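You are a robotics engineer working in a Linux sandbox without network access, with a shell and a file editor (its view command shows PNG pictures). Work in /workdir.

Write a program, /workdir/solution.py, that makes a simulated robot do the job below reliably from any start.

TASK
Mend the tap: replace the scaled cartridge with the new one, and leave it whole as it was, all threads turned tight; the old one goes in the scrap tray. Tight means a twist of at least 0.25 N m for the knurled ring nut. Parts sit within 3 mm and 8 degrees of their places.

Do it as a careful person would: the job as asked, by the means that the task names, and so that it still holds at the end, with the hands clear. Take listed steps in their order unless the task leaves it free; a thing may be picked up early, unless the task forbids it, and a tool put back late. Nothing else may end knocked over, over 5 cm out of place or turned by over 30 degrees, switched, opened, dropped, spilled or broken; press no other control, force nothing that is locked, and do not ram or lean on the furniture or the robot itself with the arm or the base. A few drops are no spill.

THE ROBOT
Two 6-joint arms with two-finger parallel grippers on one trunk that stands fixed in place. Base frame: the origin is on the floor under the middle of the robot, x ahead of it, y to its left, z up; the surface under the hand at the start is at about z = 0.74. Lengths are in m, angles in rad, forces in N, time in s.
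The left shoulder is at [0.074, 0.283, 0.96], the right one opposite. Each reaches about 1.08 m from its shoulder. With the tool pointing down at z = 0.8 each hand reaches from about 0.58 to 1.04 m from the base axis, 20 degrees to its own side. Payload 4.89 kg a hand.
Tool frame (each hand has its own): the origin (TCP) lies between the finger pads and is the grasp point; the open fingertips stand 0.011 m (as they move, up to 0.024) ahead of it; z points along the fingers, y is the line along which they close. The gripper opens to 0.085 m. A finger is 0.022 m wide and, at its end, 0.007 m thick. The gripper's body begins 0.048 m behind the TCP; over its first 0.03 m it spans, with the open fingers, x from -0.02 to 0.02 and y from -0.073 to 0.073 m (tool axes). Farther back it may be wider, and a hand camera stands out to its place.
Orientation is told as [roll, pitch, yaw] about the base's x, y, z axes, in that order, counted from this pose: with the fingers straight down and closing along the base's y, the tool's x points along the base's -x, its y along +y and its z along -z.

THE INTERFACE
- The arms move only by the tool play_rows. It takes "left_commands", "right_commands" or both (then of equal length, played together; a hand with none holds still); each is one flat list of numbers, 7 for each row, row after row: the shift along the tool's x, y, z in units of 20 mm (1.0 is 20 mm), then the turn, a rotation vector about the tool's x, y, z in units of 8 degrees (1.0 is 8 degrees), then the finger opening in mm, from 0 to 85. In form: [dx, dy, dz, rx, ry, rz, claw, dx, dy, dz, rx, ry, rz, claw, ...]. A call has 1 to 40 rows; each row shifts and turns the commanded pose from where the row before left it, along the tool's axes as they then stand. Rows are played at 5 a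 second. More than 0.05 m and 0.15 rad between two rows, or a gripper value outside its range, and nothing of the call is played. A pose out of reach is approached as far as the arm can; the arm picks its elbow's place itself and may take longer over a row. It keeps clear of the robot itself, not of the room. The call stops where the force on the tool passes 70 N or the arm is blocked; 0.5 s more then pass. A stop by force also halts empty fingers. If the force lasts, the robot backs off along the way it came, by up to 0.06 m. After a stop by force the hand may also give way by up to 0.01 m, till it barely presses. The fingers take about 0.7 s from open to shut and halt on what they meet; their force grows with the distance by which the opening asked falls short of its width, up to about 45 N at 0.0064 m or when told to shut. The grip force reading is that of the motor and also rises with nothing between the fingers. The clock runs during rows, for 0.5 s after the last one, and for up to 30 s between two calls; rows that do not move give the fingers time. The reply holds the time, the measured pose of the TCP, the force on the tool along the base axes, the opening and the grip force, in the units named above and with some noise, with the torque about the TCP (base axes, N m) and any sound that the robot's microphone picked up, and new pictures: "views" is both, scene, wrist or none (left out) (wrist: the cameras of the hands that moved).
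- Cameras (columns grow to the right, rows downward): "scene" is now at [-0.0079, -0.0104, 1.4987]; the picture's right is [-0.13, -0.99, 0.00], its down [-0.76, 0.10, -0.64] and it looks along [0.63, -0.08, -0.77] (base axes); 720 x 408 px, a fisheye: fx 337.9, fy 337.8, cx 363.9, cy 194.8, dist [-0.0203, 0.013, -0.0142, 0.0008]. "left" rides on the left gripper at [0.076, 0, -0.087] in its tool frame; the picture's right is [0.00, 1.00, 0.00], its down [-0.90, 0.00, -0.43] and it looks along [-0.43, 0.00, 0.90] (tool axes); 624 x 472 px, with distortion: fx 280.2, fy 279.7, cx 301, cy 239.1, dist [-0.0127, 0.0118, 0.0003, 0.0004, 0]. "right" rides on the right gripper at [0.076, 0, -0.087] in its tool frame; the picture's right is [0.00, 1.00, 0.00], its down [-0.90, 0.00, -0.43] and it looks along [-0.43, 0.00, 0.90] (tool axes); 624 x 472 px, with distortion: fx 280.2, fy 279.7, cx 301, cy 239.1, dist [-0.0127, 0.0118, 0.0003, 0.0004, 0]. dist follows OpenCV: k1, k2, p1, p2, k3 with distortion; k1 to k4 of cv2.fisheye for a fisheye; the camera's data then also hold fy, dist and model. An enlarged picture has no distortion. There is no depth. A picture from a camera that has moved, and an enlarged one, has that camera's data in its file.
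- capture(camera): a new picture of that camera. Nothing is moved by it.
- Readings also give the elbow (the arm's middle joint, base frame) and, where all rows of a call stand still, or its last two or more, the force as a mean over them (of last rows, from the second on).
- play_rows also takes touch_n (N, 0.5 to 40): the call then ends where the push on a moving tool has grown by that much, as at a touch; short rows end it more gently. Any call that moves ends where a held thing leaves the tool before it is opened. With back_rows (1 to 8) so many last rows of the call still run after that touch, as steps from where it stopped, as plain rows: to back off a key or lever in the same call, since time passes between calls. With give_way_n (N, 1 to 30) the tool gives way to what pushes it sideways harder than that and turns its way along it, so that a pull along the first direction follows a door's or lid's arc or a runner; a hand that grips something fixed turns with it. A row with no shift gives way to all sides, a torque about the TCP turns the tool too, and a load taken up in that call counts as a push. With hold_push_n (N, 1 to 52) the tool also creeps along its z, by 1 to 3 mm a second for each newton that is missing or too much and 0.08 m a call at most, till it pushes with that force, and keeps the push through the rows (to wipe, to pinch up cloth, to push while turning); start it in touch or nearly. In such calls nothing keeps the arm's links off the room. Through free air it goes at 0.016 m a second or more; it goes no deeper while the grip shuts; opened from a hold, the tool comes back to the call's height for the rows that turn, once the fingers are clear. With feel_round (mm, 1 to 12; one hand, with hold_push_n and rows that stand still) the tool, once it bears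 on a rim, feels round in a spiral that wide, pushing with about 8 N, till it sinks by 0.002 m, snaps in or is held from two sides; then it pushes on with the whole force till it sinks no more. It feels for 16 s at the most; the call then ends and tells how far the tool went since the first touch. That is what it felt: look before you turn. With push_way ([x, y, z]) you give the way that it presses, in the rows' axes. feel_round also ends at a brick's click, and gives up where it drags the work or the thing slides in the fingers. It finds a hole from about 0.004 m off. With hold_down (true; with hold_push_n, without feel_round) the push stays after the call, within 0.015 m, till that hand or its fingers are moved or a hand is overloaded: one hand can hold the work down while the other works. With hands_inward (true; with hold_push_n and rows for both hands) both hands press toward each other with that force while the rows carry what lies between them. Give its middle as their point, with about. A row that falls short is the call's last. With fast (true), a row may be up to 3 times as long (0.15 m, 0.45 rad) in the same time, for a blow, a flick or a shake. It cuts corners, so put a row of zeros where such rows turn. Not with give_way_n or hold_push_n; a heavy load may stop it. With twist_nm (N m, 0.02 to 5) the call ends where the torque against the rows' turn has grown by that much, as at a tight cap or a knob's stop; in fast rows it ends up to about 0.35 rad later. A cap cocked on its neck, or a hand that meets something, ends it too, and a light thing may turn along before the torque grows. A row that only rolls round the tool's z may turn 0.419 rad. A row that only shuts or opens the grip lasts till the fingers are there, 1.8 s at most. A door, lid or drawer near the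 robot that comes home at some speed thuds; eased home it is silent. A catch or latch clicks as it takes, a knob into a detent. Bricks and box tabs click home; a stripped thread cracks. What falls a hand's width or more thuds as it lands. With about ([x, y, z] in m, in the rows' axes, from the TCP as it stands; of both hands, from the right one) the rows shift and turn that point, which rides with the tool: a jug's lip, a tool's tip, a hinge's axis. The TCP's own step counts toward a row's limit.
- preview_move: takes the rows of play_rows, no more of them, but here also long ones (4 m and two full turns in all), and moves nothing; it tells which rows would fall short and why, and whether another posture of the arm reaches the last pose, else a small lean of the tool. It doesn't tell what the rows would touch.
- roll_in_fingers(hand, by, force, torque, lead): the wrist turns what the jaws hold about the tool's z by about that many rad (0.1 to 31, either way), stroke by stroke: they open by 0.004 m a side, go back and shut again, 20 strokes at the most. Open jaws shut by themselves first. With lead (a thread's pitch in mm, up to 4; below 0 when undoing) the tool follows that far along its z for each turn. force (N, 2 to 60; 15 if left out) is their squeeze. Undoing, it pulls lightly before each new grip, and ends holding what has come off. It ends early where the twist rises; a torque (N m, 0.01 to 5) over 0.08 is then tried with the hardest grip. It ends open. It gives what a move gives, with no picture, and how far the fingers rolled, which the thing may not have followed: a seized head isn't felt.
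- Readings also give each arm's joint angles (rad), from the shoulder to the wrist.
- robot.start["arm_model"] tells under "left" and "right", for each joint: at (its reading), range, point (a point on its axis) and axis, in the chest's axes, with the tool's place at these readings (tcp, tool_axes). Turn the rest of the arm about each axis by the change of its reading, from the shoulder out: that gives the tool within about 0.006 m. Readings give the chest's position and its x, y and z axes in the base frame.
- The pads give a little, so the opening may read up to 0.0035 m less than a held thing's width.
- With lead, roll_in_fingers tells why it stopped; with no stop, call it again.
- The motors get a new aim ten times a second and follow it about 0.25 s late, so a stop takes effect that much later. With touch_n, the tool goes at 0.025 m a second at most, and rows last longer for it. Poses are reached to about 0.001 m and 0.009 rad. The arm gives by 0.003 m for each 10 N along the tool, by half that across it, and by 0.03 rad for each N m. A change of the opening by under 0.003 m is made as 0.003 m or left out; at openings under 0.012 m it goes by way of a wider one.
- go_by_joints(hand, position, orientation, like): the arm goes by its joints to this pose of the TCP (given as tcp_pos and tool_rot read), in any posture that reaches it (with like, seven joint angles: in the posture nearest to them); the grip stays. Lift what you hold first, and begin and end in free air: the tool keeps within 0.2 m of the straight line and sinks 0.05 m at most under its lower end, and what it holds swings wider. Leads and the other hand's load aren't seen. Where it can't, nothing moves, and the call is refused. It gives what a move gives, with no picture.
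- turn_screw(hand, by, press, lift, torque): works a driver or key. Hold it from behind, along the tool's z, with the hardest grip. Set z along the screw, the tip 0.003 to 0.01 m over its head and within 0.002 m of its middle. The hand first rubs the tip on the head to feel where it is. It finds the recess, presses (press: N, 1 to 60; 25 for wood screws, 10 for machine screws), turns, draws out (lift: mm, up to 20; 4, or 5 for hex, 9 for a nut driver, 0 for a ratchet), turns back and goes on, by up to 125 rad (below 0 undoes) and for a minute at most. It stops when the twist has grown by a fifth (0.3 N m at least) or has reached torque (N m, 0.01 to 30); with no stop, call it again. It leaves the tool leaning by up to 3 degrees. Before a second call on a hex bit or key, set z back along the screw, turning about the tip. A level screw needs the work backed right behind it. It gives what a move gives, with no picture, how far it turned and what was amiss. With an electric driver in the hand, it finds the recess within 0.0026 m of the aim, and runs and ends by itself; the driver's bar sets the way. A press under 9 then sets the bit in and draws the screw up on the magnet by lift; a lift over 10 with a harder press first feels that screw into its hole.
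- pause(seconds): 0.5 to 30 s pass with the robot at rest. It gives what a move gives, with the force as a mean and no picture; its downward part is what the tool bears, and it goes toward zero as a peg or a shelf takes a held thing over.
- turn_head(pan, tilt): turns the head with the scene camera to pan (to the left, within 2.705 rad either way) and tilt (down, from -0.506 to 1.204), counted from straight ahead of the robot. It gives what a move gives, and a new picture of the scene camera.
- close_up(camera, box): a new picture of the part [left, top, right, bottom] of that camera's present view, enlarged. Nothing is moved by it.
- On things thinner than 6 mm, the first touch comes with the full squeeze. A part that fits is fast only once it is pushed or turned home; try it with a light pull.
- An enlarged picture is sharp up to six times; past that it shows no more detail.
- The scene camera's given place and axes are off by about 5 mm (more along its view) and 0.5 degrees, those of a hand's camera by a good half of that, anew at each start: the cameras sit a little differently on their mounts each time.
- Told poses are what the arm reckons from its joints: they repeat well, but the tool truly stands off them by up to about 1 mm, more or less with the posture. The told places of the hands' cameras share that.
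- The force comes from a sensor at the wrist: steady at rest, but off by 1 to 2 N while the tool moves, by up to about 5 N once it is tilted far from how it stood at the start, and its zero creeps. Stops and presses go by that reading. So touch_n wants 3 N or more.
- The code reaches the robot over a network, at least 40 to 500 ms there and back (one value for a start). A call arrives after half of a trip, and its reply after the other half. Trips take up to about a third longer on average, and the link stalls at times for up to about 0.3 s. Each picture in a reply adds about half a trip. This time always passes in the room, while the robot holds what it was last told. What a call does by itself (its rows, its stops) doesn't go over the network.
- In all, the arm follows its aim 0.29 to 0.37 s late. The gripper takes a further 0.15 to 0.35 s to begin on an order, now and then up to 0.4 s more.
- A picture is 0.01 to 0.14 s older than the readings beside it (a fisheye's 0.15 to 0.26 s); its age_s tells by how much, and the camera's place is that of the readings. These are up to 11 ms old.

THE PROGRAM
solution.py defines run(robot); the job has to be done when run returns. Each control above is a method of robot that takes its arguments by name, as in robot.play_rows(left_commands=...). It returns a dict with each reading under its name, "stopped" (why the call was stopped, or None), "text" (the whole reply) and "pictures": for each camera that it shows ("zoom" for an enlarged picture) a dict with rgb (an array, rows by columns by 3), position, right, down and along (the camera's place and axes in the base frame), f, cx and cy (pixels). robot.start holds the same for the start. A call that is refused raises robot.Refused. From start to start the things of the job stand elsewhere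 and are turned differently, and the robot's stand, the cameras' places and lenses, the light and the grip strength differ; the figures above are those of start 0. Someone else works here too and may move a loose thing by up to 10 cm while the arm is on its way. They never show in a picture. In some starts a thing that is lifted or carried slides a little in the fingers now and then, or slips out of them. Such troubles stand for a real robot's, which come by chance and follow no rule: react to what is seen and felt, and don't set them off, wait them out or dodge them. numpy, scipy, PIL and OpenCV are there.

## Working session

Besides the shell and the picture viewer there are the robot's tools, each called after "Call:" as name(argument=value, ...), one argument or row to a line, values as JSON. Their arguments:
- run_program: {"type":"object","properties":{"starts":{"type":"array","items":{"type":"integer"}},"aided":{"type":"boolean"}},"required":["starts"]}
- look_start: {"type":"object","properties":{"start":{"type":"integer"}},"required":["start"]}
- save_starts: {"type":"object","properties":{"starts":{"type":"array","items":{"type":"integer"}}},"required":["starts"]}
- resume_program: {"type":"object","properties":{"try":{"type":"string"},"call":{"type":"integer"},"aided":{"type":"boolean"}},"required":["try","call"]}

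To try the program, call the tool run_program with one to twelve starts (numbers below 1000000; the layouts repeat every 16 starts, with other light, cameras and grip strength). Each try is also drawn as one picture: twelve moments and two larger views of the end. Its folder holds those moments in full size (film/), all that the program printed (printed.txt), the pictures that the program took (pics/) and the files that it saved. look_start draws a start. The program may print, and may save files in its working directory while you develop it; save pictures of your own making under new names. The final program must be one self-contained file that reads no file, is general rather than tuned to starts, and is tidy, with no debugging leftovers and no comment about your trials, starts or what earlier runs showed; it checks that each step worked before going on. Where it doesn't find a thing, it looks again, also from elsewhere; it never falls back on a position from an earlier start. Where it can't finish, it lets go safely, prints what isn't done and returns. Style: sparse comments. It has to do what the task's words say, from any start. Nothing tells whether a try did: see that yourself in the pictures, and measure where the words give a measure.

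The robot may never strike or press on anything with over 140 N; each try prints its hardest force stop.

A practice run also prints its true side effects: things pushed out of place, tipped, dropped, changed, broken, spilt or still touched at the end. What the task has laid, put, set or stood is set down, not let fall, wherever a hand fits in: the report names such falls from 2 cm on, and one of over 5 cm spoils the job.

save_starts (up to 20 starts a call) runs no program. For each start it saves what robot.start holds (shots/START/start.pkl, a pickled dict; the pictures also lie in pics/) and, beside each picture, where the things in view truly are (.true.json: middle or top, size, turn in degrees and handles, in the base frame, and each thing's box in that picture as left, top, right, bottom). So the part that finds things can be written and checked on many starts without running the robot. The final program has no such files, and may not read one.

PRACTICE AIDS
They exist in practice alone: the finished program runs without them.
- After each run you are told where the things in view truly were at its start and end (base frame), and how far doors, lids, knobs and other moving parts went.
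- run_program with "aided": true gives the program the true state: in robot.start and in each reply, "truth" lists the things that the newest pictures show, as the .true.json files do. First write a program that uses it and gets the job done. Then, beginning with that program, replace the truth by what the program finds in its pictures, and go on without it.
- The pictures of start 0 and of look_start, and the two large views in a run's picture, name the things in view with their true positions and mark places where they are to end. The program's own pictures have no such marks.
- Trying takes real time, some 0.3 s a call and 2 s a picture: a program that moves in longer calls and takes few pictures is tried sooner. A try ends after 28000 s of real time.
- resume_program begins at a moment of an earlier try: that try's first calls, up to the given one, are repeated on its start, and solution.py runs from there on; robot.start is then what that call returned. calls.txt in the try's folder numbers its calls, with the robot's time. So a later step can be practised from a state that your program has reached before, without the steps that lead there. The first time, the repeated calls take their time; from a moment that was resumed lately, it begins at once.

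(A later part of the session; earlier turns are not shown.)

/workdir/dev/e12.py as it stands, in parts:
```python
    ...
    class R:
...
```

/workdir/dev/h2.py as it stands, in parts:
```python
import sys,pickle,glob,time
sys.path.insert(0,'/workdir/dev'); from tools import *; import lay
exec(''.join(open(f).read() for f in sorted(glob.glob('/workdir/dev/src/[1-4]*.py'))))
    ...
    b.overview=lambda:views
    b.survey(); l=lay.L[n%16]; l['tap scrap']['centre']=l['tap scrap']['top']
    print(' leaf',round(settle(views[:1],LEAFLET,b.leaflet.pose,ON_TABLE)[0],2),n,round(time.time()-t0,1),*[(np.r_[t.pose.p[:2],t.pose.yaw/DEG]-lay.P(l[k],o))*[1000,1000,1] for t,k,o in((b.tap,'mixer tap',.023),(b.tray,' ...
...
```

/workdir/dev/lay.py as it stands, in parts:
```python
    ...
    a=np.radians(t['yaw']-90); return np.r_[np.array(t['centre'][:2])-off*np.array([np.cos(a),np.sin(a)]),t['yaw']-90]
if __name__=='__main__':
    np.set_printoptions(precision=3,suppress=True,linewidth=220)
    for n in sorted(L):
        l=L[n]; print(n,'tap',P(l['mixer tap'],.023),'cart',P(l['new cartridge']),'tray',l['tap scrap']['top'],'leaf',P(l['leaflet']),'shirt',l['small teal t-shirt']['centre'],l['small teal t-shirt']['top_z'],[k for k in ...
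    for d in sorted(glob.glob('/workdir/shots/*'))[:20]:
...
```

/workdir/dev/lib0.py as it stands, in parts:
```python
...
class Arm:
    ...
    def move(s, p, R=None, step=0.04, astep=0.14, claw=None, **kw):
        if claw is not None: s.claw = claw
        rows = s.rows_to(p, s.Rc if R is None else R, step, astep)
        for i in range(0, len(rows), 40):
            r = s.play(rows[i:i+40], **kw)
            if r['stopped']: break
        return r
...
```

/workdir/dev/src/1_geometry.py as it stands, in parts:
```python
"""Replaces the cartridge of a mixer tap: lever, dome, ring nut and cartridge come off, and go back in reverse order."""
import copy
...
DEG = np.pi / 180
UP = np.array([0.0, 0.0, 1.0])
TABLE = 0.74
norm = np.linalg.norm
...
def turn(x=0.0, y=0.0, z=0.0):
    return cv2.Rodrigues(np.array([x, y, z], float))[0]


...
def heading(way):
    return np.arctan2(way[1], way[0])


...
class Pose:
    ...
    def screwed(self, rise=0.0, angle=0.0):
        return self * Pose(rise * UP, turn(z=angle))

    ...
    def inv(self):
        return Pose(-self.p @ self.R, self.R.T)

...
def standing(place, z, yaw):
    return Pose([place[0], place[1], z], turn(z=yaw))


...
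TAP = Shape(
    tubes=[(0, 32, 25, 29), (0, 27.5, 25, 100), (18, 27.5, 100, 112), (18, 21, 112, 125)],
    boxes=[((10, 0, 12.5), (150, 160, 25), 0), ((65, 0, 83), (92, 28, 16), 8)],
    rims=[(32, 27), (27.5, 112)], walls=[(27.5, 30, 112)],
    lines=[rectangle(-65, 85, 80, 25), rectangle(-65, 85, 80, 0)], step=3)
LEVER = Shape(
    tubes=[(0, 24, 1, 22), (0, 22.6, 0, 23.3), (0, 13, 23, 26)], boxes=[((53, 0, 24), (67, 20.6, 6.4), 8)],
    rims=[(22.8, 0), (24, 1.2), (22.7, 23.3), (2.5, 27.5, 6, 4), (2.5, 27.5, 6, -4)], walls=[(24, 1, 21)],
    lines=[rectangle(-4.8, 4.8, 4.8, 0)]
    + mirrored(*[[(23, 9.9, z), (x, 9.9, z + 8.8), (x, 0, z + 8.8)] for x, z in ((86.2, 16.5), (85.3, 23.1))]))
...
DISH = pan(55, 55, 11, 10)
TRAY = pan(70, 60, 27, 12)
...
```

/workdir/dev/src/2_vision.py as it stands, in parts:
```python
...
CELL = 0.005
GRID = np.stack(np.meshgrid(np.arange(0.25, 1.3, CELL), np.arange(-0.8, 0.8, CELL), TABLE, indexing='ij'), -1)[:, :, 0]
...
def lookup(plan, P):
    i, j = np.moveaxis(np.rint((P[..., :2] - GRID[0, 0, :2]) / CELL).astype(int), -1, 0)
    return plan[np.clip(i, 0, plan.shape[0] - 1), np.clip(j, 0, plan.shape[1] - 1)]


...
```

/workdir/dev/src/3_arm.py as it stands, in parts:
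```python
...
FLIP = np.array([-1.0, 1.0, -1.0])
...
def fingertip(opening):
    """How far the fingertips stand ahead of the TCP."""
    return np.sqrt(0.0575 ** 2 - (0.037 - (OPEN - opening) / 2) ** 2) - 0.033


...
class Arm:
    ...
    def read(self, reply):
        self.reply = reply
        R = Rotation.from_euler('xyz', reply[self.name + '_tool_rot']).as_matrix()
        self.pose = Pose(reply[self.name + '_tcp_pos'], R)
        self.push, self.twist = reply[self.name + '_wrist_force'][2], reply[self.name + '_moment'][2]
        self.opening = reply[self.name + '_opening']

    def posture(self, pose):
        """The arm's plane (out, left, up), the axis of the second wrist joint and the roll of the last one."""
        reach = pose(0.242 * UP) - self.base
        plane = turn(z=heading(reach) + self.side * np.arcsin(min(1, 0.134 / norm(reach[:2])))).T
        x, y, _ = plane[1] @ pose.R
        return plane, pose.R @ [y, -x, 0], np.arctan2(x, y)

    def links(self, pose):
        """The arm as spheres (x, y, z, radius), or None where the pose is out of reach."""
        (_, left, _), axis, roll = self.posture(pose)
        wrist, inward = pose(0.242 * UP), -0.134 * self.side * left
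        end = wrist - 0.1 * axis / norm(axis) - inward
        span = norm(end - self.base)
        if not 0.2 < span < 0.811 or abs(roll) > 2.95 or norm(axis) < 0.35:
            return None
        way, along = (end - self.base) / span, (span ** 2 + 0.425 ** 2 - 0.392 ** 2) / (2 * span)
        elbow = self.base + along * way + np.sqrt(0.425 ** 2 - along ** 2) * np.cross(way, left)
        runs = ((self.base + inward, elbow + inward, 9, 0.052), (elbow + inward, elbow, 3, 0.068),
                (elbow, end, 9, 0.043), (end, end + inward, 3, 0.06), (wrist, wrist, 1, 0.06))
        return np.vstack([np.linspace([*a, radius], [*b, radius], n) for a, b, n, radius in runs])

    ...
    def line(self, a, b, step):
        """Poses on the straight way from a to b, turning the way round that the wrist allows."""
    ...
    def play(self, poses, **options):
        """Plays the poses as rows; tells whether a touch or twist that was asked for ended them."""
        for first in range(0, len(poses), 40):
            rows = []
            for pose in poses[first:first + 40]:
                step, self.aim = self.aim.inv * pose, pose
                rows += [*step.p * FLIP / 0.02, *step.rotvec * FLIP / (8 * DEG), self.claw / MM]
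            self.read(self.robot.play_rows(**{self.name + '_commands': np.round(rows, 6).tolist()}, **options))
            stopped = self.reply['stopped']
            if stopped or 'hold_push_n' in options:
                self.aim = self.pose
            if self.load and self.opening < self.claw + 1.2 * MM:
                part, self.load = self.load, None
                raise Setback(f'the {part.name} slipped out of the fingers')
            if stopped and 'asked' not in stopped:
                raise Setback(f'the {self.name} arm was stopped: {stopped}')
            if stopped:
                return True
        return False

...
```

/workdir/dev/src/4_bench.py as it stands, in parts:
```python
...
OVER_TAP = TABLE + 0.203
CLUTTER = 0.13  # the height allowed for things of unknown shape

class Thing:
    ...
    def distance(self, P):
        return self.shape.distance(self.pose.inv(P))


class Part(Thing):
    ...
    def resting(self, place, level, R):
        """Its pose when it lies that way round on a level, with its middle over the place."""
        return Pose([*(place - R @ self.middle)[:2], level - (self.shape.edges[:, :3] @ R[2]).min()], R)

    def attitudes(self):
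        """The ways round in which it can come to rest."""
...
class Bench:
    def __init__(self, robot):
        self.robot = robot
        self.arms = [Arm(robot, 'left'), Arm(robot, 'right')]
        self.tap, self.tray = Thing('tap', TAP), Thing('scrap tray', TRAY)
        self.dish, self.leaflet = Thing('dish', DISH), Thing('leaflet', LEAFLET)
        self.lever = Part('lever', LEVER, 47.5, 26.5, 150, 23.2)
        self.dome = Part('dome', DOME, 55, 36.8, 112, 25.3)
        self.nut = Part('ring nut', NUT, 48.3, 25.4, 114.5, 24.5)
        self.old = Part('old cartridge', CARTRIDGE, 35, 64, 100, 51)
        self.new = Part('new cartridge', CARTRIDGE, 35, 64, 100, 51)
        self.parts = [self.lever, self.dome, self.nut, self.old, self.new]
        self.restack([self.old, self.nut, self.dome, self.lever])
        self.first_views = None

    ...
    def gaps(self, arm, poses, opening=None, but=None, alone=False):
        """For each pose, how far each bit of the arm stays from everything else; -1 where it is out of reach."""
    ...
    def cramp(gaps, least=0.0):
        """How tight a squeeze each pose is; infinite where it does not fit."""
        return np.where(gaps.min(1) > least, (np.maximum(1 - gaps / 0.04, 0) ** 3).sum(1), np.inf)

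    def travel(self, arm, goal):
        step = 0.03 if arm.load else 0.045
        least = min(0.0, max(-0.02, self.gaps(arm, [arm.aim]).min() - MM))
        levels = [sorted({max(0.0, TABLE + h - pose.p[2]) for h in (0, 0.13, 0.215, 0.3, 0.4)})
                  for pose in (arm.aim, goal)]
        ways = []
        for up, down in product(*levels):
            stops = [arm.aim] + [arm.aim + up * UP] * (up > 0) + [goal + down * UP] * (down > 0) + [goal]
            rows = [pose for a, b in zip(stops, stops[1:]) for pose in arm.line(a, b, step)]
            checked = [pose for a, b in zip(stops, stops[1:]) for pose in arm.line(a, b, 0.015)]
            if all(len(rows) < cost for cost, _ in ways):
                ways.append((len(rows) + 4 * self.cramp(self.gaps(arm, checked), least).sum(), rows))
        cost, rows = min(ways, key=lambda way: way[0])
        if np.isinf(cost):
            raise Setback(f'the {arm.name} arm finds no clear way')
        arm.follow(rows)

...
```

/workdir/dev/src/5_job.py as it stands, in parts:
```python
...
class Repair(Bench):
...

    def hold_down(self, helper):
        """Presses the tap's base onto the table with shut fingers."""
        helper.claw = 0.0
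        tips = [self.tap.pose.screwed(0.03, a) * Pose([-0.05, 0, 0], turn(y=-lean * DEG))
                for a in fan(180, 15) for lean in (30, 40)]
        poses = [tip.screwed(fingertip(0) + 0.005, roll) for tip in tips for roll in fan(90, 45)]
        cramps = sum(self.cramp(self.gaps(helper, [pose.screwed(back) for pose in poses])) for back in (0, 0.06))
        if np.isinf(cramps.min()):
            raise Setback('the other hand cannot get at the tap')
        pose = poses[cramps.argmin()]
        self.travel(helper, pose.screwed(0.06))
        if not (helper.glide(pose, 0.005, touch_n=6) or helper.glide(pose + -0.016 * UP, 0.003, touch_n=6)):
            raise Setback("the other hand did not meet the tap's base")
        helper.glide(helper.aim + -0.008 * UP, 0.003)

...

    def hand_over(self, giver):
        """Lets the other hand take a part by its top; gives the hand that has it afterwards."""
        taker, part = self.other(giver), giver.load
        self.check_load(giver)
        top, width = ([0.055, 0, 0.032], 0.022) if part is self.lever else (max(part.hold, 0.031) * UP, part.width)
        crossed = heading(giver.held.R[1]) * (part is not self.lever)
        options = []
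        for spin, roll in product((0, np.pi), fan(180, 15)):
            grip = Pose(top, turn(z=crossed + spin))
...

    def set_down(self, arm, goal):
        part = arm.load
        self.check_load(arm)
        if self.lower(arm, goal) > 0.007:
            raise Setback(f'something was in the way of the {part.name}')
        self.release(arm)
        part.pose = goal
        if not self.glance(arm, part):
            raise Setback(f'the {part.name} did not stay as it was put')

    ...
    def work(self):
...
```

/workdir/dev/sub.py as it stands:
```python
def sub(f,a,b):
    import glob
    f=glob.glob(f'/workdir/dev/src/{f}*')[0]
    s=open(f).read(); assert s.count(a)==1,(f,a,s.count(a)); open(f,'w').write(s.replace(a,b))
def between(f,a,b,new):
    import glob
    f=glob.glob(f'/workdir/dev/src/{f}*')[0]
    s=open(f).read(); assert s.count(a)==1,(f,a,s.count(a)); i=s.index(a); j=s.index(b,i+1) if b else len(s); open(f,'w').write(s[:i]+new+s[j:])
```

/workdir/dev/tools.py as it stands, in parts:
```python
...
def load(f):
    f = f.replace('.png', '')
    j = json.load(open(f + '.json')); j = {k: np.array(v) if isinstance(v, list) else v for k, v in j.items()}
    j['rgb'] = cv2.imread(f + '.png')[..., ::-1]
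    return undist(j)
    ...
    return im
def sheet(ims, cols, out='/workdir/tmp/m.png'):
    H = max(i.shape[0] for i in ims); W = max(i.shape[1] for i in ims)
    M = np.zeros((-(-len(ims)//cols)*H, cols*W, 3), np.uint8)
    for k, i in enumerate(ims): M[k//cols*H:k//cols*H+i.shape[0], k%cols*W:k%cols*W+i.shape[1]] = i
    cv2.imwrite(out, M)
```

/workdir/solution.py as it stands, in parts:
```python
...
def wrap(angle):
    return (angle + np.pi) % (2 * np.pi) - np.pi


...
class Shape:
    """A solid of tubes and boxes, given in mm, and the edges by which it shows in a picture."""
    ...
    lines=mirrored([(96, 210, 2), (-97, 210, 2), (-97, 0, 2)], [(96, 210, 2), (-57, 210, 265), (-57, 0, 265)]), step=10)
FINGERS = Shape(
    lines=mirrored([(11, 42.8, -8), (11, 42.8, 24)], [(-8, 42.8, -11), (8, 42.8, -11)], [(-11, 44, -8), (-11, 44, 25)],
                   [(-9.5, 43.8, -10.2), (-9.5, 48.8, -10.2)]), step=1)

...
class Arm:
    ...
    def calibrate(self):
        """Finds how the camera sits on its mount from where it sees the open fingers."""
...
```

```bash
cd /workdir && cat > dev/mock.py <<'EOF'
"""Kinematic stand-in for the simulator, for checking logic and planning only."""
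import sys,pickle,glob,time,traceback
sys.path.insert(0,'/workdir/dev'); import lay, tools
open('/workdir/tmp/sol.py','w').write(''.join(open(f).read() for f in sorted(glob.glob('/workdir/dev/src/[1-9]*.py'))))
sys.path.insert(0,'/workdir/tmp'); import sol; from sol import *
def lp(t,off=0,z=TABLE,d=0): x,y,a=lay.P(t,off); return standing((x,y),z,(a+d)*DEG)
class FakeView:
    def __init__(s,*a): s.camera=Pose()
class Mock:
    class Refused(Exception): pass
    def __init__(s,n,drop=None,move=None,seed=0):
        s.start=pickle.load(open(f'/workdir/shots/{n if n!=2 else 18}/start.pkl','rb')); l=s.l=lay.L[n%16]; l['tap scrap']['centre']=l['tap scrap']['top']
        s.rng=np.random.default_rng(seed); s.drop,s.move=drop,move
        tap=lp(l['mixer tap'],.023)
        s.W={'tap':tap,'scrap tray':lp(l['tap scrap'],d=90),'dish':lp(l['new cartridge']),'leaflet':lp(l['leaflet']),'new cartridge':lp(l['new cartridge'],z=.744),
             'lever':tap.screwed(.15),'dome':tap.screwed(.112),'ring nut':tap.screwed(.1145),'old cartridge':tap.screwed(.1)}
        s.H={h:dict(cmd=Pose(s.start[h+'_tcp_pos']),pos=Pose(s.start[h+'_tcp_pos']),claw=.085,part=None,push=0,tw=0) for h in('left','right')}
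        s.t=0; s.calls=s.pics=0; s.thread=6*np.pi; s.log=[]
    def reply(s,stopped=None):
        r=dict(stopped=stopped,time_s=s.t)
        for h,H in s.H.items(): r.update({h+'_tcp_pos':H['pos'].p,h+'_tool_rot':Rotation.from_matrix(H['pos'].R).as_euler('xyz'),h+'_wrist_force':[0,0,H['push']],h+'_moment':[0,0,H['tw']],h+'_opening':H['w'] if H['part'] else H['claw']})
        return r
    def turn_head(s,**k): pass
    def pause(s,seconds): s.t+=seconds; return s.reply()
    def close_up(s,**k): s.pics+=1; s.t+=1; return dict(pictures=dict(zoom=None))
    def level(s,p):
        P=np.array([[p[0],p[1],TABLE+.002]])
        return max([TABLE]+[TABLE+h for k,sh,h in(('tap',TAP,.025),('scrap tray',TRAY,.004),('dish',DISH,.004)) if sh.distance(s.W[k].inv(P))[0]<0])
    def scatter(s,part,c,r,Rs):
        while True:
            p=c+turn(z=s.rng.uniform(0,7))@[s.rng.uniform(*r),0,0]; pose=part.resting(p,s.level(p),Rs[s.rng.integers(len(Rs))])
            P=pose(part.shape.points)+.0045*UP
            if min(t.shape.distance(s.W[t.name].inv(P)).min() for t in s.things.values() if t is not part)>.004 and lookup(s.job.from_clutter,P).min()>.02: break
        s.W[part.name]=pose; s.log.append(f'{part.name} at {pose.p} tilt {pose.tilt/DEG:.0f}')
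    def play_rows(s,touch_n=None,twist_nm=None,**k):
        h='left' if 'left_commands' in k else 'right'; H=s.H[h]; arm=s.job.arms[h=='right']; rows=np.reshape(k[h+'_commands'],(-1,7)); s.calls+=1; s.t+=.8; tap=s.W['tap']
        assert 1<=len(rows)<=40
        for r in rows:
            assert norm(r[:3])<=2.5 and (norm(r[3:6])*8*DEG<=.15 or (norm(r[3:5])<1e-4 and abs(r[5])*8*DEG<=.419)) and 0<=r[6]<=85,r
            H['cmd']=H['cmd']*Pose(r[:3]*FLIP*.02,turn(*r[3:6]*FLIP*8*DEG)); s.t+=.2+(.6 if len(rows)==1 and abs(H['claw']-r[6]/1000)>.002 else 0); H['claw']=r[6]/1000
            c=H['cmd']; assert arm.links(c+-.002*UP) is not None or arm.links(c) is not None,('out of reach',h,c.p,arm.posture(c)[2])
            if H['part'] and H['claw']>H['w']: H['part']=None
            if not H['part']:
                for p in s.job.parts:
                    q=s.W[p.name].inv*H['pos']; w=p.width
                    if norm((s.W[p.name].p-tap.p)[:2])<.01 and abs(q.p[2]-p.hold)>.006: continue
                    if p.shape is LEVER: w=.022 if q.p[0]>.04 else p.height if abs(q.R[2,1])>.7 else w
                    if (norm(q.p-p.middle)<.033 or w==.022 and norm(q.p-[.055,0,.03])<.01) and H['claw']<w<=H.get('last',1) and not (p is s.job.nut and s.job.dome in s.job.stack): H.update(part=p,w=w,held=q.inv); break
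            H['last']=H['claw']; p=H['part']; z=c.p[2]; H['tw']=0; stop=None
            if p:
                pose=c*H['held']; over=norm((pose.p-tap.p)[:2])<.004; low=pose(p.shape.edges[:,:3])[:,2].min()
                floor=TABLE+p.seat+(p is s.job.nut)*(6*np.pi-s.thread)*THREAD if over else s.level(pose.p)
                z+=max(0,floor-low)
                if p is s.job.nut and over and (s.thread>0 or floor>low):
                    s.thread=max(0,s.thread+r[5]*8*DEG); H['tw']=max(0,s.thread-6*np.pi)*5
                    if s.thread>0: z=c.p[2]+floor-low
                    if twist_nm and H['tw']>twist_nm: stop='asked'; s.thread=6*np.pi
            elif H['claw']<.035:
                tip=c(-fingertip(H['claw'])*UP); tops=[s.W[q.name].p[2]+q.height for q in s.job.parts if norm((s.W[q.name].p-tip)[:2])<.01 and (H['claw']<.01 or not q.keyed)]
                z+=max(0,max(tops+[s.level(tip)])-tip[2])
            H['pos']=c+(z-c.p[2])*UP; H['push']=2200*(z-c.p[2])
            if p: s.W[p.name]=H['pos']*H['held']
            if p and s.drop and s.drop[0]==p.name and arm.load and not touch_n and norm(r[:2])>.3:
                s.drop=(s.drop[0],s.drop[1]-1)
                if s.drop[1]<=0:
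                    A=p.attitudes(); k_=s.rng.integers(3); A=[R for R in A if round(R[2,2])==k_-1] or A
                    s.scatter(p,c.p,(0,.18),A); H['part']=s.drop=None; stop='the held thing left the tool'
            if s.move and not p and s.t>s.move[1]:
                q=s.things[s.move[0]]
                if .1<norm(s.W[q.name].p-c.p)<.2 and norm((s.W[q.name].p-tap.p)[:2])>.05: s.scatter(q,s.W[q.name].p,(.05,.1),[s.W[q.name].R]); s.move=None
            if touch_n and abs(H['push'])>touch_n: stop='asked'
            if stop: H['cmd']=H['pos']; H['push']=0; return s.reply(stop)
        return s.reply()
def trial(n,verbose=False,**kw):
    m=Mock(n,**kw); job=m.job=Repair(m); m.things={t.name:t for t in(job.tap,job.tray,job.dish,job.leaflet,*job.parts)}
    for a in job.arms: a.aim=a.pose=m.H[a.name]['cmd']
    def search(views,shape,guesses,extent,*a,**k):
        for t in m.things.values():
            c=getattr(t,'middle',UP*0); T=m.W[t.name]
            for g in guesses:
                if t.shape is shape and norm(g(c)-T(c))<norm(extent)+.004 and g.R[:,2]@T.R[:,2]>.9: return .5,(T if getattr(t,'keyed',1) else T.screwed(angle=(T.inv*g).yaw))
        return 0.05,guesses[0]
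    sol.search=search; sol.settle=lambda v,sh,p,*a:search(v,sh,[p],(0,0,0)); sol.View=FakeView; Arm.calibrate=lambda s:True
    Bench.by_colour=staticmethod(lambda v,shape,*a:(.5,[m.W[t.name] for t in m.things.values() if t.shape is shape][-1]))
    def chart(s,views):
        c=np.array(m.l['small teal t-shirt']['centre'][:2]); free=(norm(GRID[...,:2]-c,axis=2)>.115)&(abs(GRID[...,1])<.58)&(abs(GRID[...,0]-.73)<.42)
        s.from_clutter=ndimage.distance_transform_edt(free)*CELL
    Bench.chart=chart; Bench.changes=lambda s,p,*a:[m.W[p.name](p.middle)+[.01,.01,0]]
    Bench.is_blue=lambda s,v,part,pose:norm(m.W['new cartridge'].p-pose.p)<.01
    out=[]; sol.print=lambda *a:out.append(' '.join(map(str,a)))
    for name in('pick','set_down','hand_over','hold_down'):
        def wrapped(*a,f=getattr(job,name),name=name):
            r=f(*a)
            if verbose: out.append({'pick':lambda:f'{r.name[0].upper()}:{a[0].name[:4]}','set_down':lambda:f'->{a[1].p[:2]}{a[1].yaw/DEG:.0f}','hand_over':lambda:f'HO {a[0].name}>{r.name}','hold_down':lambda:f'(h{heading(a[0].aim.R[:,2])/DEG:.0f},{a[0].aim.tilt/DEG:.0f})'}[name]())
            return r
        setattr(job,name,wrapped)
    t0=time.time()
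    try: job.work()
    except Exception: out.append(traceback.format_exc()[-900:])
    tap=m.W['tap']; ok=all(norm(m.W[p.name].p-tap.screwed(p.seat).p)<.002 for p in job.parts if p is not job.old) and norm(m.W['old cartridge'].p-m.W['scrap tray'].p)<.06
    print(n,'OK ' if ok else 'FAIL',f't={m.t:.0f} calls={m.calls} pics={m.pics} cpu={time.time()-t0:.0f}',kw or '',*m.log,'|',*(out if verbose or not ok else [len(out)]),flush=True)
    return ok
if __name__=='__main__':
    for n in map(int,sys.argv[1:]): trial(n,True)
EOF
python dev/mock.py 0 1 5
```

```text
0 FAIL t=11 calls=4 pics=3 cpu=0  | ~~^^^^^^^^^^^^^^^^^^^^^
  File "/workdir/tmp/sol.py", line 735, in locate
    self.measure_tap(arm)
    ~~~~~~~~~~~~~~~~^^^^^
  File "/workdir/tmp/sol.py", line 727, in measure_tap
    score, pose = self.inspect(arm, self.tap, guesses, top, OVER_TAP, self.tap.pose.yaw,
                  ~~~~~~~~~~~~^^^^^^^^^^^^^^^^^^^^^^^^^^^^^^^^^^^^^^^^^^^^^^^^^^^^^^^^^^
                               (0.02, 0.02, 0), 0.002, ON_TABLE)
                               ^^^^^^^^^^^^^^^^^^^^^^^^^^^^^^^^^
  File "/workdir/tmp/sol.py", line 710, in inspect
    self.travel(arm, place)
    ~~~~~~~~~~~^^^^^^^^^^^^
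  File "/workdir/tmp/sol.py", line 604, in travel
    stops = [arm.aim] + [arm.aim + up * UP] * (up > 0) + [goal + down * UP] * (down > 0) + [goal]
                                                         ~~~~~~~~~~~~~~~~~~~^~~~~~~~~~~~
TypeError: can't multiply sequence by non-int of type 'numpy.bool'

1 FAIL t=11 calls=4 pics=3 cpu=0  | ~~^^^^^^^^^^^^^^^^^^^^^
  File "/workdir/tmp/sol.py", line 735, in locate
    self.measure_tap(arm)
    ~~~~~~~~~~~~~~~~^^^^^
  File "/workdir/tmp/sol.py", line 727, in measure_tap
    score, pose = self.inspect(arm, self.tap, guesses, top, OVER_TAP, self.tap.pose.yaw,
                  ~~~~~~~~~~~~^^^^^^^^^^^^^^^^^^^^^^^^^^^^^^^^^^^^^^^^^^^^^^^^^^^^^^^^^^
                               (0.02, 0.02, 0), 0.002, ON_TABLE)
                               ^^^^^^^^^^^^^^^^^^^^^^^^^^^^^^^^^
  File "/workdir/tmp/sol.py", line 710, in inspect
    self.travel(arm, place)
    ~~~~~~~~~~~^^^^^^^^^^^^
  File "/workdir/tmp/sol.py", line 604, in travel
    stops = [arm.aim] + [arm.aim + up * UP] * (up > 0) + [goal + down * UP] * (down > 0) + [goal]
                                                         ~~~~~~~~~~~~~~~~~~~^~~~~~~~~~~~
TypeError: can't multiply sequence by non-int of type 'numpy.bool'

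5 FAIL t=11 calls=4 pics=3 cpu=0  | ~~^^^^^^^^^^^^^^^^^^^^^
  File "/workdir/tmp/sol.py", line 735, in locate
    self.measure_tap(arm)
    ~~~~~~~~~~~~~~~~^^^^^
  File "/workdir/tmp/sol.py", line 727, in measure_tap
    score, pose = self.inspect(arm, self.tap, guesses, top, OVER_TAP, self.tap.pose.yaw,
                  ~~~~~~~~~~~~^^^^^^^^^^^^^^^^^^^^^^^^^^^^^^^^^^^^^^^^^^^^^^^^^^^^^^^^^^
                               (0.02, 0.02, 0), 0.002, ON_TABLE)
                               ^^^^^^^^^^^^^^^^^^^^^^^^^^^^^^^^^
  File "/workdir/tmp/sol.py", line 710, in inspect
    self.travel(arm, place)
    ~~~~~~~~~~~^^^^^^^^^^^^
  File "/workdir/tmp/sol.py", line 604, in travel
    stops = [arm.aim] + [arm.aim + up * UP] * (up > 0) + [goal + down * UP] * (down > 0) + [goal]
                                                         ~~~~~~~~~~~~~~~~~~~^~~~~~~~~~~~
TypeError: can't multiply sequence by non-int of type 'numpy.bool'
```

```bash
cd /workdir && PYTHONPATH=dev python - <<'EOF'
from sub import *
between(4,"        levels = [sorted({max","        cost, rows = min(ways","""        leave, arrive = ([[]] + [[pose + (z - pose.p[2]) * UP] for z in CRUISE if z > pose.p[2] + 0.01]
                         for pose in (arm.aim, goal))
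        ways = []
        for first, last in product(leave, arrive):
            stops = [arm.aim, *first, *last, goal]
            rows, checked = ([pose for a, b in zip(stops, stops[1:]) for pose in arm.line(a, b, length)]
                             for length in (step, 0.015))
            if all(len(rows) < cost for cost, _ in ways):
                ways.append((len(rows) + 4 * self.cramp(self.gaps(arm, checked), least).sum(), rows))
""")
sub(4,"CLUTTER = 0.13 ","CRUISE = TABLE + np.array([0.13, 0.205, 0.24, 0.32, 0.42])\nCLUTTER = 0.13 ")
EOF
(python dev/mock.py 0 1 2 3 4 5 6 7 > tmp/a.txt & python dev/mock.py 8 9 10 11 12 13 14 15 > tmp/b.txt; wait); cat tmp/a.txt tmp/b.txt | cut -c1-700 | head -60
```

```text
0 OK  t=569 calls=207 pics=48 cpu=7  | (h-109,30) L:leve ->[0.72 0.21]26 (h-94,30) L:dome ->[0.89 0.2 ]26 L:ring ->[ 0.73 -0.09]26 (h-109,30) L:old  ->[ 0.67 -0.23]45 L:new  R:ring L:dome L:leve
1 OK  t=532 calls=205 pics=46 cpu=6  | (h-116,30) L:leve ->[0.71 0.14]4 (h-116,30) L:dome ->[0.69 0.01]4 L:ring ->[0.7  0.25]4 (h139,30) R:old  ->[ 0.79 -0.28]0 L:new  L:ring L:dome L:leve
2 OK  t=551 calls=207 pics=48 cpu=6  | (h130,30) R:leve ->[ 0.82 -0.21]-5 (h115,30) R:dome ->[ 0.84 -0.31]-5 R:ring ->[0.68 0.08]-5 (h130,30) R:old  ->[ 0.68 -0.27]0 L:new  L:ring R:dome R:leve
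3 OK  t=555 calls=207 pics=48 cpu=7  | (h-96,30) L:leve ->[0.77 0.27]-21 (h-96,30) L:dome ->[ 0.64 -0.02]-21 L:ring ->[0.81 0.37]-21 (h-96,30) L:old  ->[ 0.69 -0.18]0 L:new  L:ring R:dome L:leve
4 OK  t=538 calls=205 pics=46 cpu=7  | (h-85,30) L:leve ->[0.7  0.16]-10 (h-85,30) L:dome ->[0.74 0.28]-10 L:ring ->[0.84 0.34]-10 (h95,30) R:old  ->[ 0.79 -0.23]0 L:new  L:ring L:dome L:leve
5 OK  t=533 calls=201 pics=44 cpu=7  | (h-132,30) L:leve ->[0.73 0.04]-57 (h-132,30) L:dome ->[0.72 0.21]-57 L:ring ->[0.81 0.24]-57 (h-132,30) L:old  ->[ 0.71 -0.19]-45 L:new  L:ring L:dome L:leve
6 OK  t=582 calls=213 pics=52 cpu=7  | (h133,30) R:leve ->[ 0.75 -0.16]28 (h133,30) R:dome ->[0.58 0.11]28 R:ring ->[ 0.84 -0.22]28 (h103,30) R:old  ->[ 0.61 -0.25]45 L:new  R:ring L:dome R:leve
7 OK  t=529 calls=201 pics=44 cpu=7  | (h-115,30) L:leve ->[0.85 0.37]-10 (h-115,30) L:dome ->[0.73 0.15]-10 L:ring ->[0.88 0.14]-10 (h-115,30) L:old  ->[ 0.73 -0.18]-90 L:new  L:ring L:dome L:leve
8 OK  t=529 calls=201 pics=44 cpu=7  | (h-104,30) L:leve ->[0.88 0.27]-29 (h-104,30) L:dome ->[0.91 0.37]-29 L:ring ->[0.68 0.28]-29 (h-104,30) L:old  ->[ 0.72 -0.07]-45 L:new  L:ring L:dome L:leve
9 OK  t=539 calls=205 pics=46 cpu=6  | (h-99,30) L:leve ->[0.74 0.15]-9 (h-84,30) L:dome ->[0.64 0.17]-9 L:ring ->[0.83 0.23]-9 (h81,30) R:old  ->[ 0.69 -0.3 ]0 L:new  L:ring L:dome L:leve
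10 OK  t=581 calls=213 pics=52 cpu=6  | (h127,30) R:leve ->[ 0.78 -0.15]22 (h127,30) R:dome ->[0.61 0.13]22 R:ring ->[ 0.77 -0.25]22 (h112,30) R:old  ->[ 0.64 -0.22]45 L:new  R:ring L:dome R:leve
11 OK  t=570 calls=210 pics=50 cpu=7  | (h121,30) R:leve ->[0.71 0.04]-14 (h106,30) R:dome ->[ 0.61 -0.08]-14 R:ring ->[ 0.84 -0.3 ]-14 (h121,30) R:old  ->[ 0.7  -0.35]0 L:new  R:ring R:dome L:leve
12 OK  t=518 calls=201 pics=44 cpu=7  | (h-95,30) L:leve ->[0.88 0.19]10 (h-95,30) L:dome ->[0.69 0.2 ]10 L:ring ->[0.78 0.43]10 (h-95,30) L:old  ->[ 0.77 -0.11]0 L:new  L:ring L:dome L:leve
13 OK  t=554 calls=207 pics=48 cpu=7  | (h103,30) R:leve ->[ 0.89 -0.21]13 (h103,30) R:dome ->[ 0.8  -0.23]13 R:ring ->[ 0.65 -0.41]13 (h103,30) R:old  ->[ 0.79 -0.36]0 L:new  R:ring R:dome R:leve
14 OK  t=526 calls=201 pics=44 cpu=7  | (h-122,30) L:leve ->[0.73 0.19]-77 (h-122,30) L:dome ->[0.84 0.2 ]-47 L:ring ->[0.68 0.09]-47 (h-122,30) L:old  ->[ 0.72 -0.2 ]-45 L:new  L:ring L:dome L:leve
15 OK  t=556 calls=214 pics=48 cpu=8  | (h-106,30) L:leve ->[0.68 0.02]-46 (h-106,30) L:dome ->[0.83 0.38]14 L:ring ->[0.69 0.15]14 (h-106,30) L:old  ->[ 0.75 -0.09]-16 R:old  ->[ 0.93 -0.17]0 L:new  L:ring L:dome L:leve
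```

```bash
cd /workdir && cat > dev/harness.py <<'EOF'


# ---- development harness: logs only; the program above never sees the truth ----
import pickle, sys, time, traceback
np.set_printoptions(precision=1, suppress=True, linewidth=220)
NAMES = {'tap': ('mixer tap', .023), 'lever': ('tap lever', .0315), 'dome': ('chrome dome', 0), 'ring nut': ('knurled ring nut', 0), 'old cartridge': ('scaled cartridge', .0016), 'new cartridge': ('new cartridge', .0016), 'scrap tray': ('scrap tray', 0)}
HOOK = globals().get('HOOK', lambda job, spy: None)
class Spy:
    def __init__(s, robot): s.r, s.start, s.Refused, s.W, s.log, s.n, s.t, s.ctx, s.job = robot, robot.start, robot.Refused, {}, [], 0, 0, [], None
    def say(s, *a): s.out.write(' '.join(map(str, (f'[{s.n} {s.t:.0f}s]', *a))) + '\n'); s.out.flush()
    def __getattr__(s, k):
        def call(**kw):
            r = getattr(s.r, k)(**kw); s.n += 1; s.t = r.get('time_s', s.t)
            for t in r.pop('truth', None) or []:
                if 'tilt' in t: s.W[t['name']] = dict(t, n=s.n)
            if k == 'close_up':
                a = s.job.arms[kw['camera'] == 'right']
                s.log.append(dict(n=s.n, ctx=list(s.ctx), cam=kw['camera'], pic={k: v for k, v in r['pictures']['zoom'].items() if k != 'rgb'}, truth=dict(s.W), hand=(a.pose.p, a.aim.R, a.opening), corr=(a.correction.p, a.correction.R), held=a.load and (a.load.name, a.held.p, a.held.R), stack=[p.name for p in s.job.stack], fits=[]))
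            extra = {k: v for k, v in r.items() if k == 'heard' or 'reach' in k or k == 'stopped' and v and 'asked' not in v}
            if extra: s.say('   !', extra)
            if k == 'play_rows':
                h = 'left' if 'left_commands' in kw else 'right'
                s.rows.write(f"{s.n} {s.t} {'/'.join(s.ctx)} {h} n={len(kw[h+'_commands'])//7} claw={kw[h+'_commands'][6]:.0f} " + ' '.join(f"{r[h+'_'+x]}" for x in ('tcp_pos', 'tool_rot', 'wrist_force', 'moment', 'opening', 'gripper_force')) + f" {str(r['stopped'])[:30]}\n"); s.rows.flush()
            return r
        return call
    def err(s, thing, pose):
        name, off = NAMES.get(thing.name, (0, 0)); t = s.W.get(name)
        if not t or pose is None: return ''
        a = (t['yaw'] - 90)*DEG
        if t['tilt'] > 25: return f"est {pose.p*1000} tilt {pose.tilt/DEG:.0f} true {t['centre']} {t['yaw']} {t['tilt']}"
        c = pose([off, 0, getattr(thing, 'height', 0)/2]) - t['centre']; c[2] = pose(thing.shape.edges[:, :3])[:, 2].min() - t['foot_top_z'][0]
        return f"err {c*1000} yaw {wrap(pose.yaw - a)/DEG:.1f} tilt {pose.tilt/DEG:.1f}/{t['tilt']}" + ' (old truth)'*(t['n'] != s.log[-1]['n'])
def run(robot):
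    spy = Spy(robot); spy.out = open('log.txt', 'w'); spy.rows = open('rows.txt', 'w'); G = run.__globals__
    job = spy.job = RESUME(spy) if 'RESUME' in G else Repair(spy)
    raw = G['search']
    def search(*a, **k):
        r = spy.last = raw(*a, **k)
        if spy.log: spy.log[-1]['fits'].append((r[0], r[1].p, r[1].R))
        return r
    G['search'] = search
    G['print'] = lambda *a: (spy.say('PRINT', *a), sys.stdout.write(' '.join(map(str, a)) + '\n'))
    notes = dict(
        inspect=lambda r, arm, thing, *a: f'{r[0]:.2f} {spy.err(thing, r[1])}',
        measure_tap=lambda r, arm: spy.err(job.tap, job.tap.pose) + f' at {job.tap.pose.p[:2]*1000} {job.tap.pose.yaw/DEG:.1f}',
        glance=lambda r, arm, thing, *a: f'{spy.last[0]:.2f} {spy.err(thing, spy.last[1])} off {(spy.last[1].p - thing.pose.p)*1000}',
        check_load=lambda r, arm: f'{spy.last[0]:.2f} seen {(arm.aim.inv*spy.last[1]).p*1000} {(arm.aim.inv*spy.last[1]).rotvec/DEG} held {arm.held.p*1000} {arm.held.rotvec/DEG} {spy.err(arm.load, arm.pose*arm.held)}',
        lower=lambda r, arm, *a: f'{r*1000:.1f} at {arm.pose.p*1000}', press=lambda r, *a: '', calibrate=lambda r: f'{spy.last[0]:.2f}',
        changes=lambda r, *a: [tuple(np.round(p[:2], 2).tolist()) for p in r])
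    def watch(o, name):
        f = getattr(o, name)
        def g(*a, **k):
            who = ' '.join(x.name for x in (o, *a) if isinstance(x, (Arm, Thing))); spy.ctx.append(name)
            if name in ('take_off', 'scrap', 'fit', 'seek'): spy.say('==', name, who)
            try: r = f(*a, **k)
            finally: spy.ctx.pop()
            if name in notes: spy.say('  ', name, who, notes[name](r, *a), f'z {o.pose.p[2]:.4f} F {o.push}' if name == 'press' else '')
            return r
        setattr(o, name, g)
    for o in (job, *job.arms):
        for name in (*notes, 'take_off', 'scrap', 'fit', 'seek', 'survey', 'pick', 'hold_down', 'pull_off', 'unscrew', 'screw_on', 'tighten', 'prove_seat', 'push_home', 'hand_over', 'park', 'back_out'):
            if hasattr(o, name): watch(o, name)
    try:
        (HOOK(job, spy) or job.work)()
    finally:
        spy.say('END cpu', round(time.process_time())); pickle.dump(spy.log, open('shots.pkl', 'wb'))
EOF
cat > dev/build.sh <<'EOF'
#!/bin/bash
# build.sh [hook file]: program + logging harness;  build.sh final: the program alone
cd /workdir
if [ "$1" = final ]; then cat dev/src/[1-9]*.py > solution.py; else cat dev/src/[1-9]*.py $1 dev/harness.py > solution.py; fi
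python -c "import solution"
EOF
chmod +x dev/build.sh; dev/build.sh
```

```text
(no output)
```

Call:
run_program(
  starts=[12,13],
  aided=true,
)

```text
start 12: the program crashed; ended at 7 s after 4 calls; force stops 0; side effects: none; picture: runs/019_start12/film.png
truly, at the start (base frame, m): mixer tap middle [0.762, 0.076, 0.802], turned 100.0 degrees; new cartridge middle [0.771, 0.295, 0.776], turned 85.0 degrees; chrome dome middle [0.74, 0.072, 0.871], turned 100.0 degrees; tap lever middle [0.771, 0.077, 0.906], turned 100.0 degrees; tap scrap top [0.769, -0.108, 0.744], turned 90.0 degrees; leaflet middle [0.491, 0.284, 0.873], turned 88.0 degrees; small teal t-shirt middle [0.497, -0.121, 0.777], its own corners (two of the hem, then the upper outer ends) [[0.427, -0.122, 0.742], [0.481, -0.123, 0.741], [0.524, -0.216, 0.741], [0.437, -0.04, 0.745]], the middle of its top edge [0.588, -0.128, 0.741], 20% lying open
truly, at the end (base frame, m): mixer tap middle [0.762, 0.076, 0.802], turned 100.0 degrees; new cartridge middle [0.771, 0.295, 0.776], turned 85.0 degrees; chrome dome middle [0.74, 0.072, 0.871], turned 100.0 degrees; tap lever middle [0.771, 0.077, 0.906], turned 100.0 degrees; tap scrap top [0.769, -0.108, 0.744], turned 90.0 degrees; small teal t-shirt middle [0.497, -0.121, 0.777], its own corners (two of the hem, then the upper outer ends) [[0.427, -0.122, 0.742], [0.481, -0.123, 0.741], [0.524, -0.216, 0.741], [0.437, -0.04, 0.745]], the middle of its top edge [0.588, -0.128, 0.741], 20% lying open; leaflet middle [0.491, 0.284, 0.873], turned 88.0 degrees
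dule_as_main
  File "<frozen runpy>", line 88, in _run_code
  File "solution.py", line 1262, in run
    (HOOK(job, spy) or job.work)()
    ~~~~~~~~~~~~~~~~~~~~~~~~~~~~^^
  File "solution.py", line 1173, in work
    self.prepare()
    ~~~~~~~~~~~~^^
  File "solution.py", line 1166, in prepare
    if arm.calibrate():
       ~~~~~~~~~~~~~^^
  File "solution.py", line 1253, in g
    try: r = f(*a, **k)
             ~^^^^^^^^^
  File "solution.py", line 493, in calibrate
    score, seen = search([view], FINGERS, [hand], (0.008, 0.008, 0.012), MM,
                  ~~~~~~^^^^^^^^^^^^^^^^^^^^^^^^^^^^^^^^^^^^^^^^^^^^^^^^^^^^
                         [0.005] * 3 + [0.001, 0.001, 0.005], view.camera.R)
                         ^^^^^^^^^^^^^^^^^^^^^^^^^^^^^^^^^^^^^^^^^^^^^^^^^^^
  File "solution.py", line 1236, in search
    r = spy.last = raw(*a, **k)
                   ~~~^^^^^^^^^
  File "solution.py", line 333, in search
    scores = sum(view.sweep(shape, guess, shifts, step) for view in views)
  File "solution.py", line 333, in <genexpr>
    scores = sum(view.sweep(shape, guess, shifts, step) for view in views)
                 ~~~~~~~~~~^^^^^^^^^^^^^^^^^^^^^^^^^^^^
  File "solution.py", line 297, in sweep
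    P, T = shape.outline(pose, self.camera.p, 200)
           ~~~~~~~~~~~~~^^^^^^^^^^^^^^^^^^^^^^^^^^
  File "solution.py", line 143, in outline
    seen = ~self.hides(P, eye) & (norm(np.cross(T, eye - P), axis=1) > 0.3 * norm(eye - P, axis=1))
            ~~~~~~~~~~^^^^^^^^
  File "solution.py", line 132, in hides
    return np.min([g.max(0) for g in self.beyond(P + reach[:, None, None] * rays)], (0, 1)) < -0.2 * self.step
           ~~~~~~^^^^^^^^^^^^^^^^^^^^^^^^^^^^^^^^^^^^^^^^^^^^^^^^^^^^^^^^^^^^^^^^^^^^^^^^^^
    return _wrapreduction(a, np.minimum, 'min', axis, None, out,
                          keepdims=keepdims, initial=initial, where=where)
    return ufunc.reduce(obj, axis, dtype, out, **passkwargs)
           ~~~~~~~~~~~~^^^^^^^^^^^^^^^^^^^^^^^^^^^^^^^^^^^^^
numpy.exceptions.AxisError: axis 1 is out of bounds for array of dimension 1

start 13: the program crashed; ended at 6 s after 4 calls; force stops 0; side effects: none; picture: runs/019_start13/film.png
truly, at the start (base frame, m): mixer tap middle [0.739, -0.109, 0.802], turned 103.0 degrees; new cartridge middle [0.762, 0.072, 0.776], turned 74.0 degrees; chrome dome middle [0.716, -0.114, 0.871], turned 103.0 degrees; tap lever middle [0.747, -0.107, 0.906], turned 103.0 degrees; tap scrap top [0.792, -0.358, 0.744], turned 85.0 degrees; leaflet middle [0.493, 0.193, 0.873], turned 96.0 degrees; small teal t-shirt middle [0.497, -0.221, 0.777], its own corners (two of the hem, then the upper outer ends) [[0.427, -0.222, 0.742], [0.481, -0.223, 0.741], [0.524, -0.316, 0.741], [0.437, -0.14, 0.745]], the middle of its top edge [0.588, -0.228, 0.741], 20% lying open; scrap tray middle [0.792, -0.358, 0.754], turned 85.0 degrees
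truly, at the end (base frame, m): mixer tap middle [0.739, -0.109, 0.802], turned 103.0 degrees; new cartridge middle [0.762, 0.072, 0.776], turned 74.0 degrees; chrome dome middle [0.716, -0.114, 0.871], turned 103.0 degrees; tap lever middle [0.747, -0.107, 0.906], turned 103.0 degrees; tap scrap top [0.792, -0.358, 0.744], turned 85.0 degrees; small teal t-shirt middle [0.497, -0.221, 0.777], its own corners (two of the hem, then the upper outer ends) [[0.427, -0.222, 0.742], [0.481, -0.223, 0.741], [0.524, -0.316, 0.741], [0.437, -0.14, 0.745]], the middle of its top edge [0.588, -0.228, 0.741], 20% lying open; scrap tray middle [0.792, -0.358, 0.754], turned 85.0 degrees
dule_as_main
  File "<frozen runpy>", line 88, in _run_code
  File "solution.py", line 1262, in run
    (HOOK(job, spy) or job.work)()
    ~~~~~~~~~~~~~~~~~~~~~~~~~~~~^^
  File "solution.py", line 1173, in work
    self.prepare()
    ~~~~~~~~~~~~^^
  File "solution.py", line 1166, in prepare
    if arm.calibrate():
       ~~~~~~~~~~~~~^^
  File "solution.py", line 1253, in g
    try: r = f(*a, **k)
             ~^^^^^^^^^
  File "solution.py", line 493, in calibrate
    score, seen = search([view], FINGERS, [hand], (0.008, 0.008, 0.012), MM,
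                  ~~~~~~^^^^^^^^^^^^^^^^^^^^^^^^^^^^^^^^^^^^^^^^^^^^^^^^^^^^
                         [0.005] * 3 + [0.001, 0.001, 0.005], view.camera.R)
                         ^^^^^^^^^^^^^^^^^^^^^^^^^^^^^^^^^^^^^^^^^^^^^^^^^^^
  File "solution.py", line 1236, in search
    r = spy.last = raw(*a, **k)
                   ~~~^^^^^^^^^
  File "solution.py", line 333, in search
    scores = sum(view.sweep(shape, guess, shifts, step) for view in views)
  File "solution.py", line 333, in <genexpr>
    scores = sum(view.sweep(shape, guess, shifts, step) for view in views)
                 ~~~~~~~~~~^^^^^^^^^^^^^^^^^^^^^^^^^^^^
  File "solution.py", line 297, in sweep
    P, T = shape.outline(pose, self.camera.p, 200)
           ~~~~~~~~~~~~~^^^^^^^^^^^^^^^^^^^^^^^^^^
  File "solution.py", line 143, in outline
    seen = ~self.hides(P, eye) & (norm(np.cross(T, eye - P), axis=1) > 0.3 * norm(eye - P, axis=1))
            ~~~~~~~~~~^^^^^^^^
  File "solution.py", line 132, in hides
    return np.min([g.max(0) for g in self.beyond(P + reach[:, None, None] * rays)], (0, 1)) < -0.2 * self.step
           ~~~~~~^^^^^^^^^^^^^^^^^^^^^^^^^^^^^^^^^^^^^^^^^^^^^^^^^^^^^^^^^^^^^^^^^^^^^^^^^^
    return _wrapreduction(a, np.minimum, 'min', axis, None, out,
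                          keepdims=keepdims, initial=initial, where=where)
    return ufunc.reduce(obj, axis, dtype, out, **passkwargs)
           ~~~~~~~~~~~~^^^^^^^^^^^^^^^^^^^^^^^^^^^^^^^^^^^^^
numpy.exceptions.AxisError: axis 1 is out of bounds for array of dimension 1
```

```bash
cd /workdir && PYTHONPATH=dev python - <<'EOF'
from sub import *
sub(1,"FINGERS = Shape(\n","FINGERS = Shape(\n    boxes=[((0, 0, 63), (40, 146, 30), 0)],\n")
EOF
dev/build.sh; python -c "
from solution import *
import pickle
L=pickle.load(open('runs/018_start15/shots.pkl','rb'))
class R:
    start=pickle.load(open('shots/15/start.pkl','rb'))
    def close_up(**k): return dict(pictures=dict(zoom=L[0]['pic']))
a=Arm(R,'left'); a.pose=Pose(*L[0]['hands'][0][:2]); print(a.calibrate(),a.correction.p*1000)"
```

```text
True [-0.3 -1.8  0.4]
```

Call:
run_program(
  starts=[12,13],
  aided=true,
)

```text
start 12: the program ran to its end; ended at 1781 s after 766 calls; force stops 0; side effects: none; picture: runs/020_start12/film.png
truly, at the start (base frame, m): mixer tap middle [0.762, 0.076, 0.802], turned 100.0 degrees; new cartridge middle [0.771, 0.295, 0.776], turned 85.0 degrees; chrome dome middle [0.74, 0.072, 0.871], turned 100.0 degrees; tap lever middle [0.771, 0.077, 0.906], turned 100.0 degrees; tap scrap top [0.769, -0.108, 0.744], turned 90.0 degrees; leaflet middle [0.491, 0.284, 0.873], turned 88.0 degrees; small teal t-shirt middle [0.497, -0.121, 0.777], its own corners (two of the hem, then the upper outer ends) [[0.427, -0.122, 0.742], [0.481, -0.123, 0.741], [0.524, -0.216, 0.741], [0.437, -0.04, 0.745]], the middle of its top edge [0.588, -0.128, 0.741], 20% lying open
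truly, at the end (base frame, m): mixer tap middle [0.761, 0.077, 0.802], turned 103.0 degrees; new cartridge middle [0.74, 0.072, 0.872], turned 106.0 degrees; chrome dome middle [0.738, 0.072, 0.871], turned 104.0 degrees; tap lever middle [0.915, 0.194, 0.756], turned 99.0 degrees; scaled cartridge middle [0.772, -0.111, 0.776], turned 86.0 degrees; tap scrap top [0.769, -0.108, 0.744], turned 90.0 degrees; white spares dish middle [0.769, 0.296, 0.746], turned 85.0 degrees; leaflet middle [0.491, 0.284, 0.873], turned 88.0 degrees; scrap tray middle [0.769, -0.108, 0.754], turned 90.0 degrees
Setback: the new cartridge is not seated
Setback: the left arm was stopped: stopped in row 13 (left hand): the held thing left the tool; the commanded pose is now the measured one
Setback: the new cartridge is not seated
Setback: the left arm was stopped: stopped in row 3 (left hand): the held thing left the tool; the commanded pose is now the measured one
Setback: the dome is lost
Setback: no hand can get at the dome
Setback: the dome is lost
Not done

start 13: the program ran to its end; ended at 929 s after 429 calls; force stops 0; side effects: none; picture: runs/020_start13/film.png
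truly, at the start (base frame, m): mixer tap middle [0.739, -0.109, 0.802], turned 103.0 degrees; new cartridge middle [0.762, 0.072, 0.776], turned 74.0 degrees; chrome dome middle [0.716, -0.114, 0.871], turned 103.0 degrees; tap lever middle [0.747, -0.107, 0.906], turned 103.0 degrees; tap scrap top [0.792, -0.358, 0.744], turned 85.0 degrees; leaflet middle [0.493, 0.193, 0.873], turned 96.0 degrees; small teal t-shirt middle [0.497, -0.221, 0.777], its own corners (two of the hem, then the upper outer ends) [[0.427, -0.222, 0.742], [0.481, -0.223, 0.741], [0.524, -0.316, 0.741], [0.437, -0.14, 0.745]], the middle of its top edge [0.588, -0.228, 0.741], 20% lying open; scrap tray middle [0.792, -0.358, 0.754], turned 85.0 degrees
truly, at the end (base frame, m): mixer tap middle [0.737, -0.108, 0.802], turned 106.0 degrees; new cartridge middle [0.717, -0.115, 0.872], turned 103.0 degrees; chrome dome middle [0.715, -0.115, 0.871], turned 42.0 degrees; tap lever middle [0.909, -0.213, 0.756], turned 103.0 degrees; scaled cartridge middle [0.791, -0.361, 0.776], turned 95.0 degrees; tap scrap top [0.792, -0.358, 0.744], turned 85.0 degrees; scrap tray middle [0.792, -0.358, 0.754], turned 85.0 degrees; small teal t-shirt middle [0.497, -0.221, 0.777], its own corners (two of the hem, then the upper outer ends) [[0.427, -0.222, 0.742], [0.481, -0.223, 0.741], [0.524, -0.316, 0.741], [0.437, -0.14, 0.745]], the middle of its top edge [0.588, -0.228, 0.741], 20% lying open
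Setback: the right arm was stopped: stopped in row 3 (right hand): the held thing left the tool; the commanded pose is now the measured one
Setback: the right arm was stopped: stopped in row 3 (right hand): the held thing left the tool; the commanded pose is now the measured one
Setback: no hand can get at the dome
Setback: the dome is not where it was last seen
Not done
```

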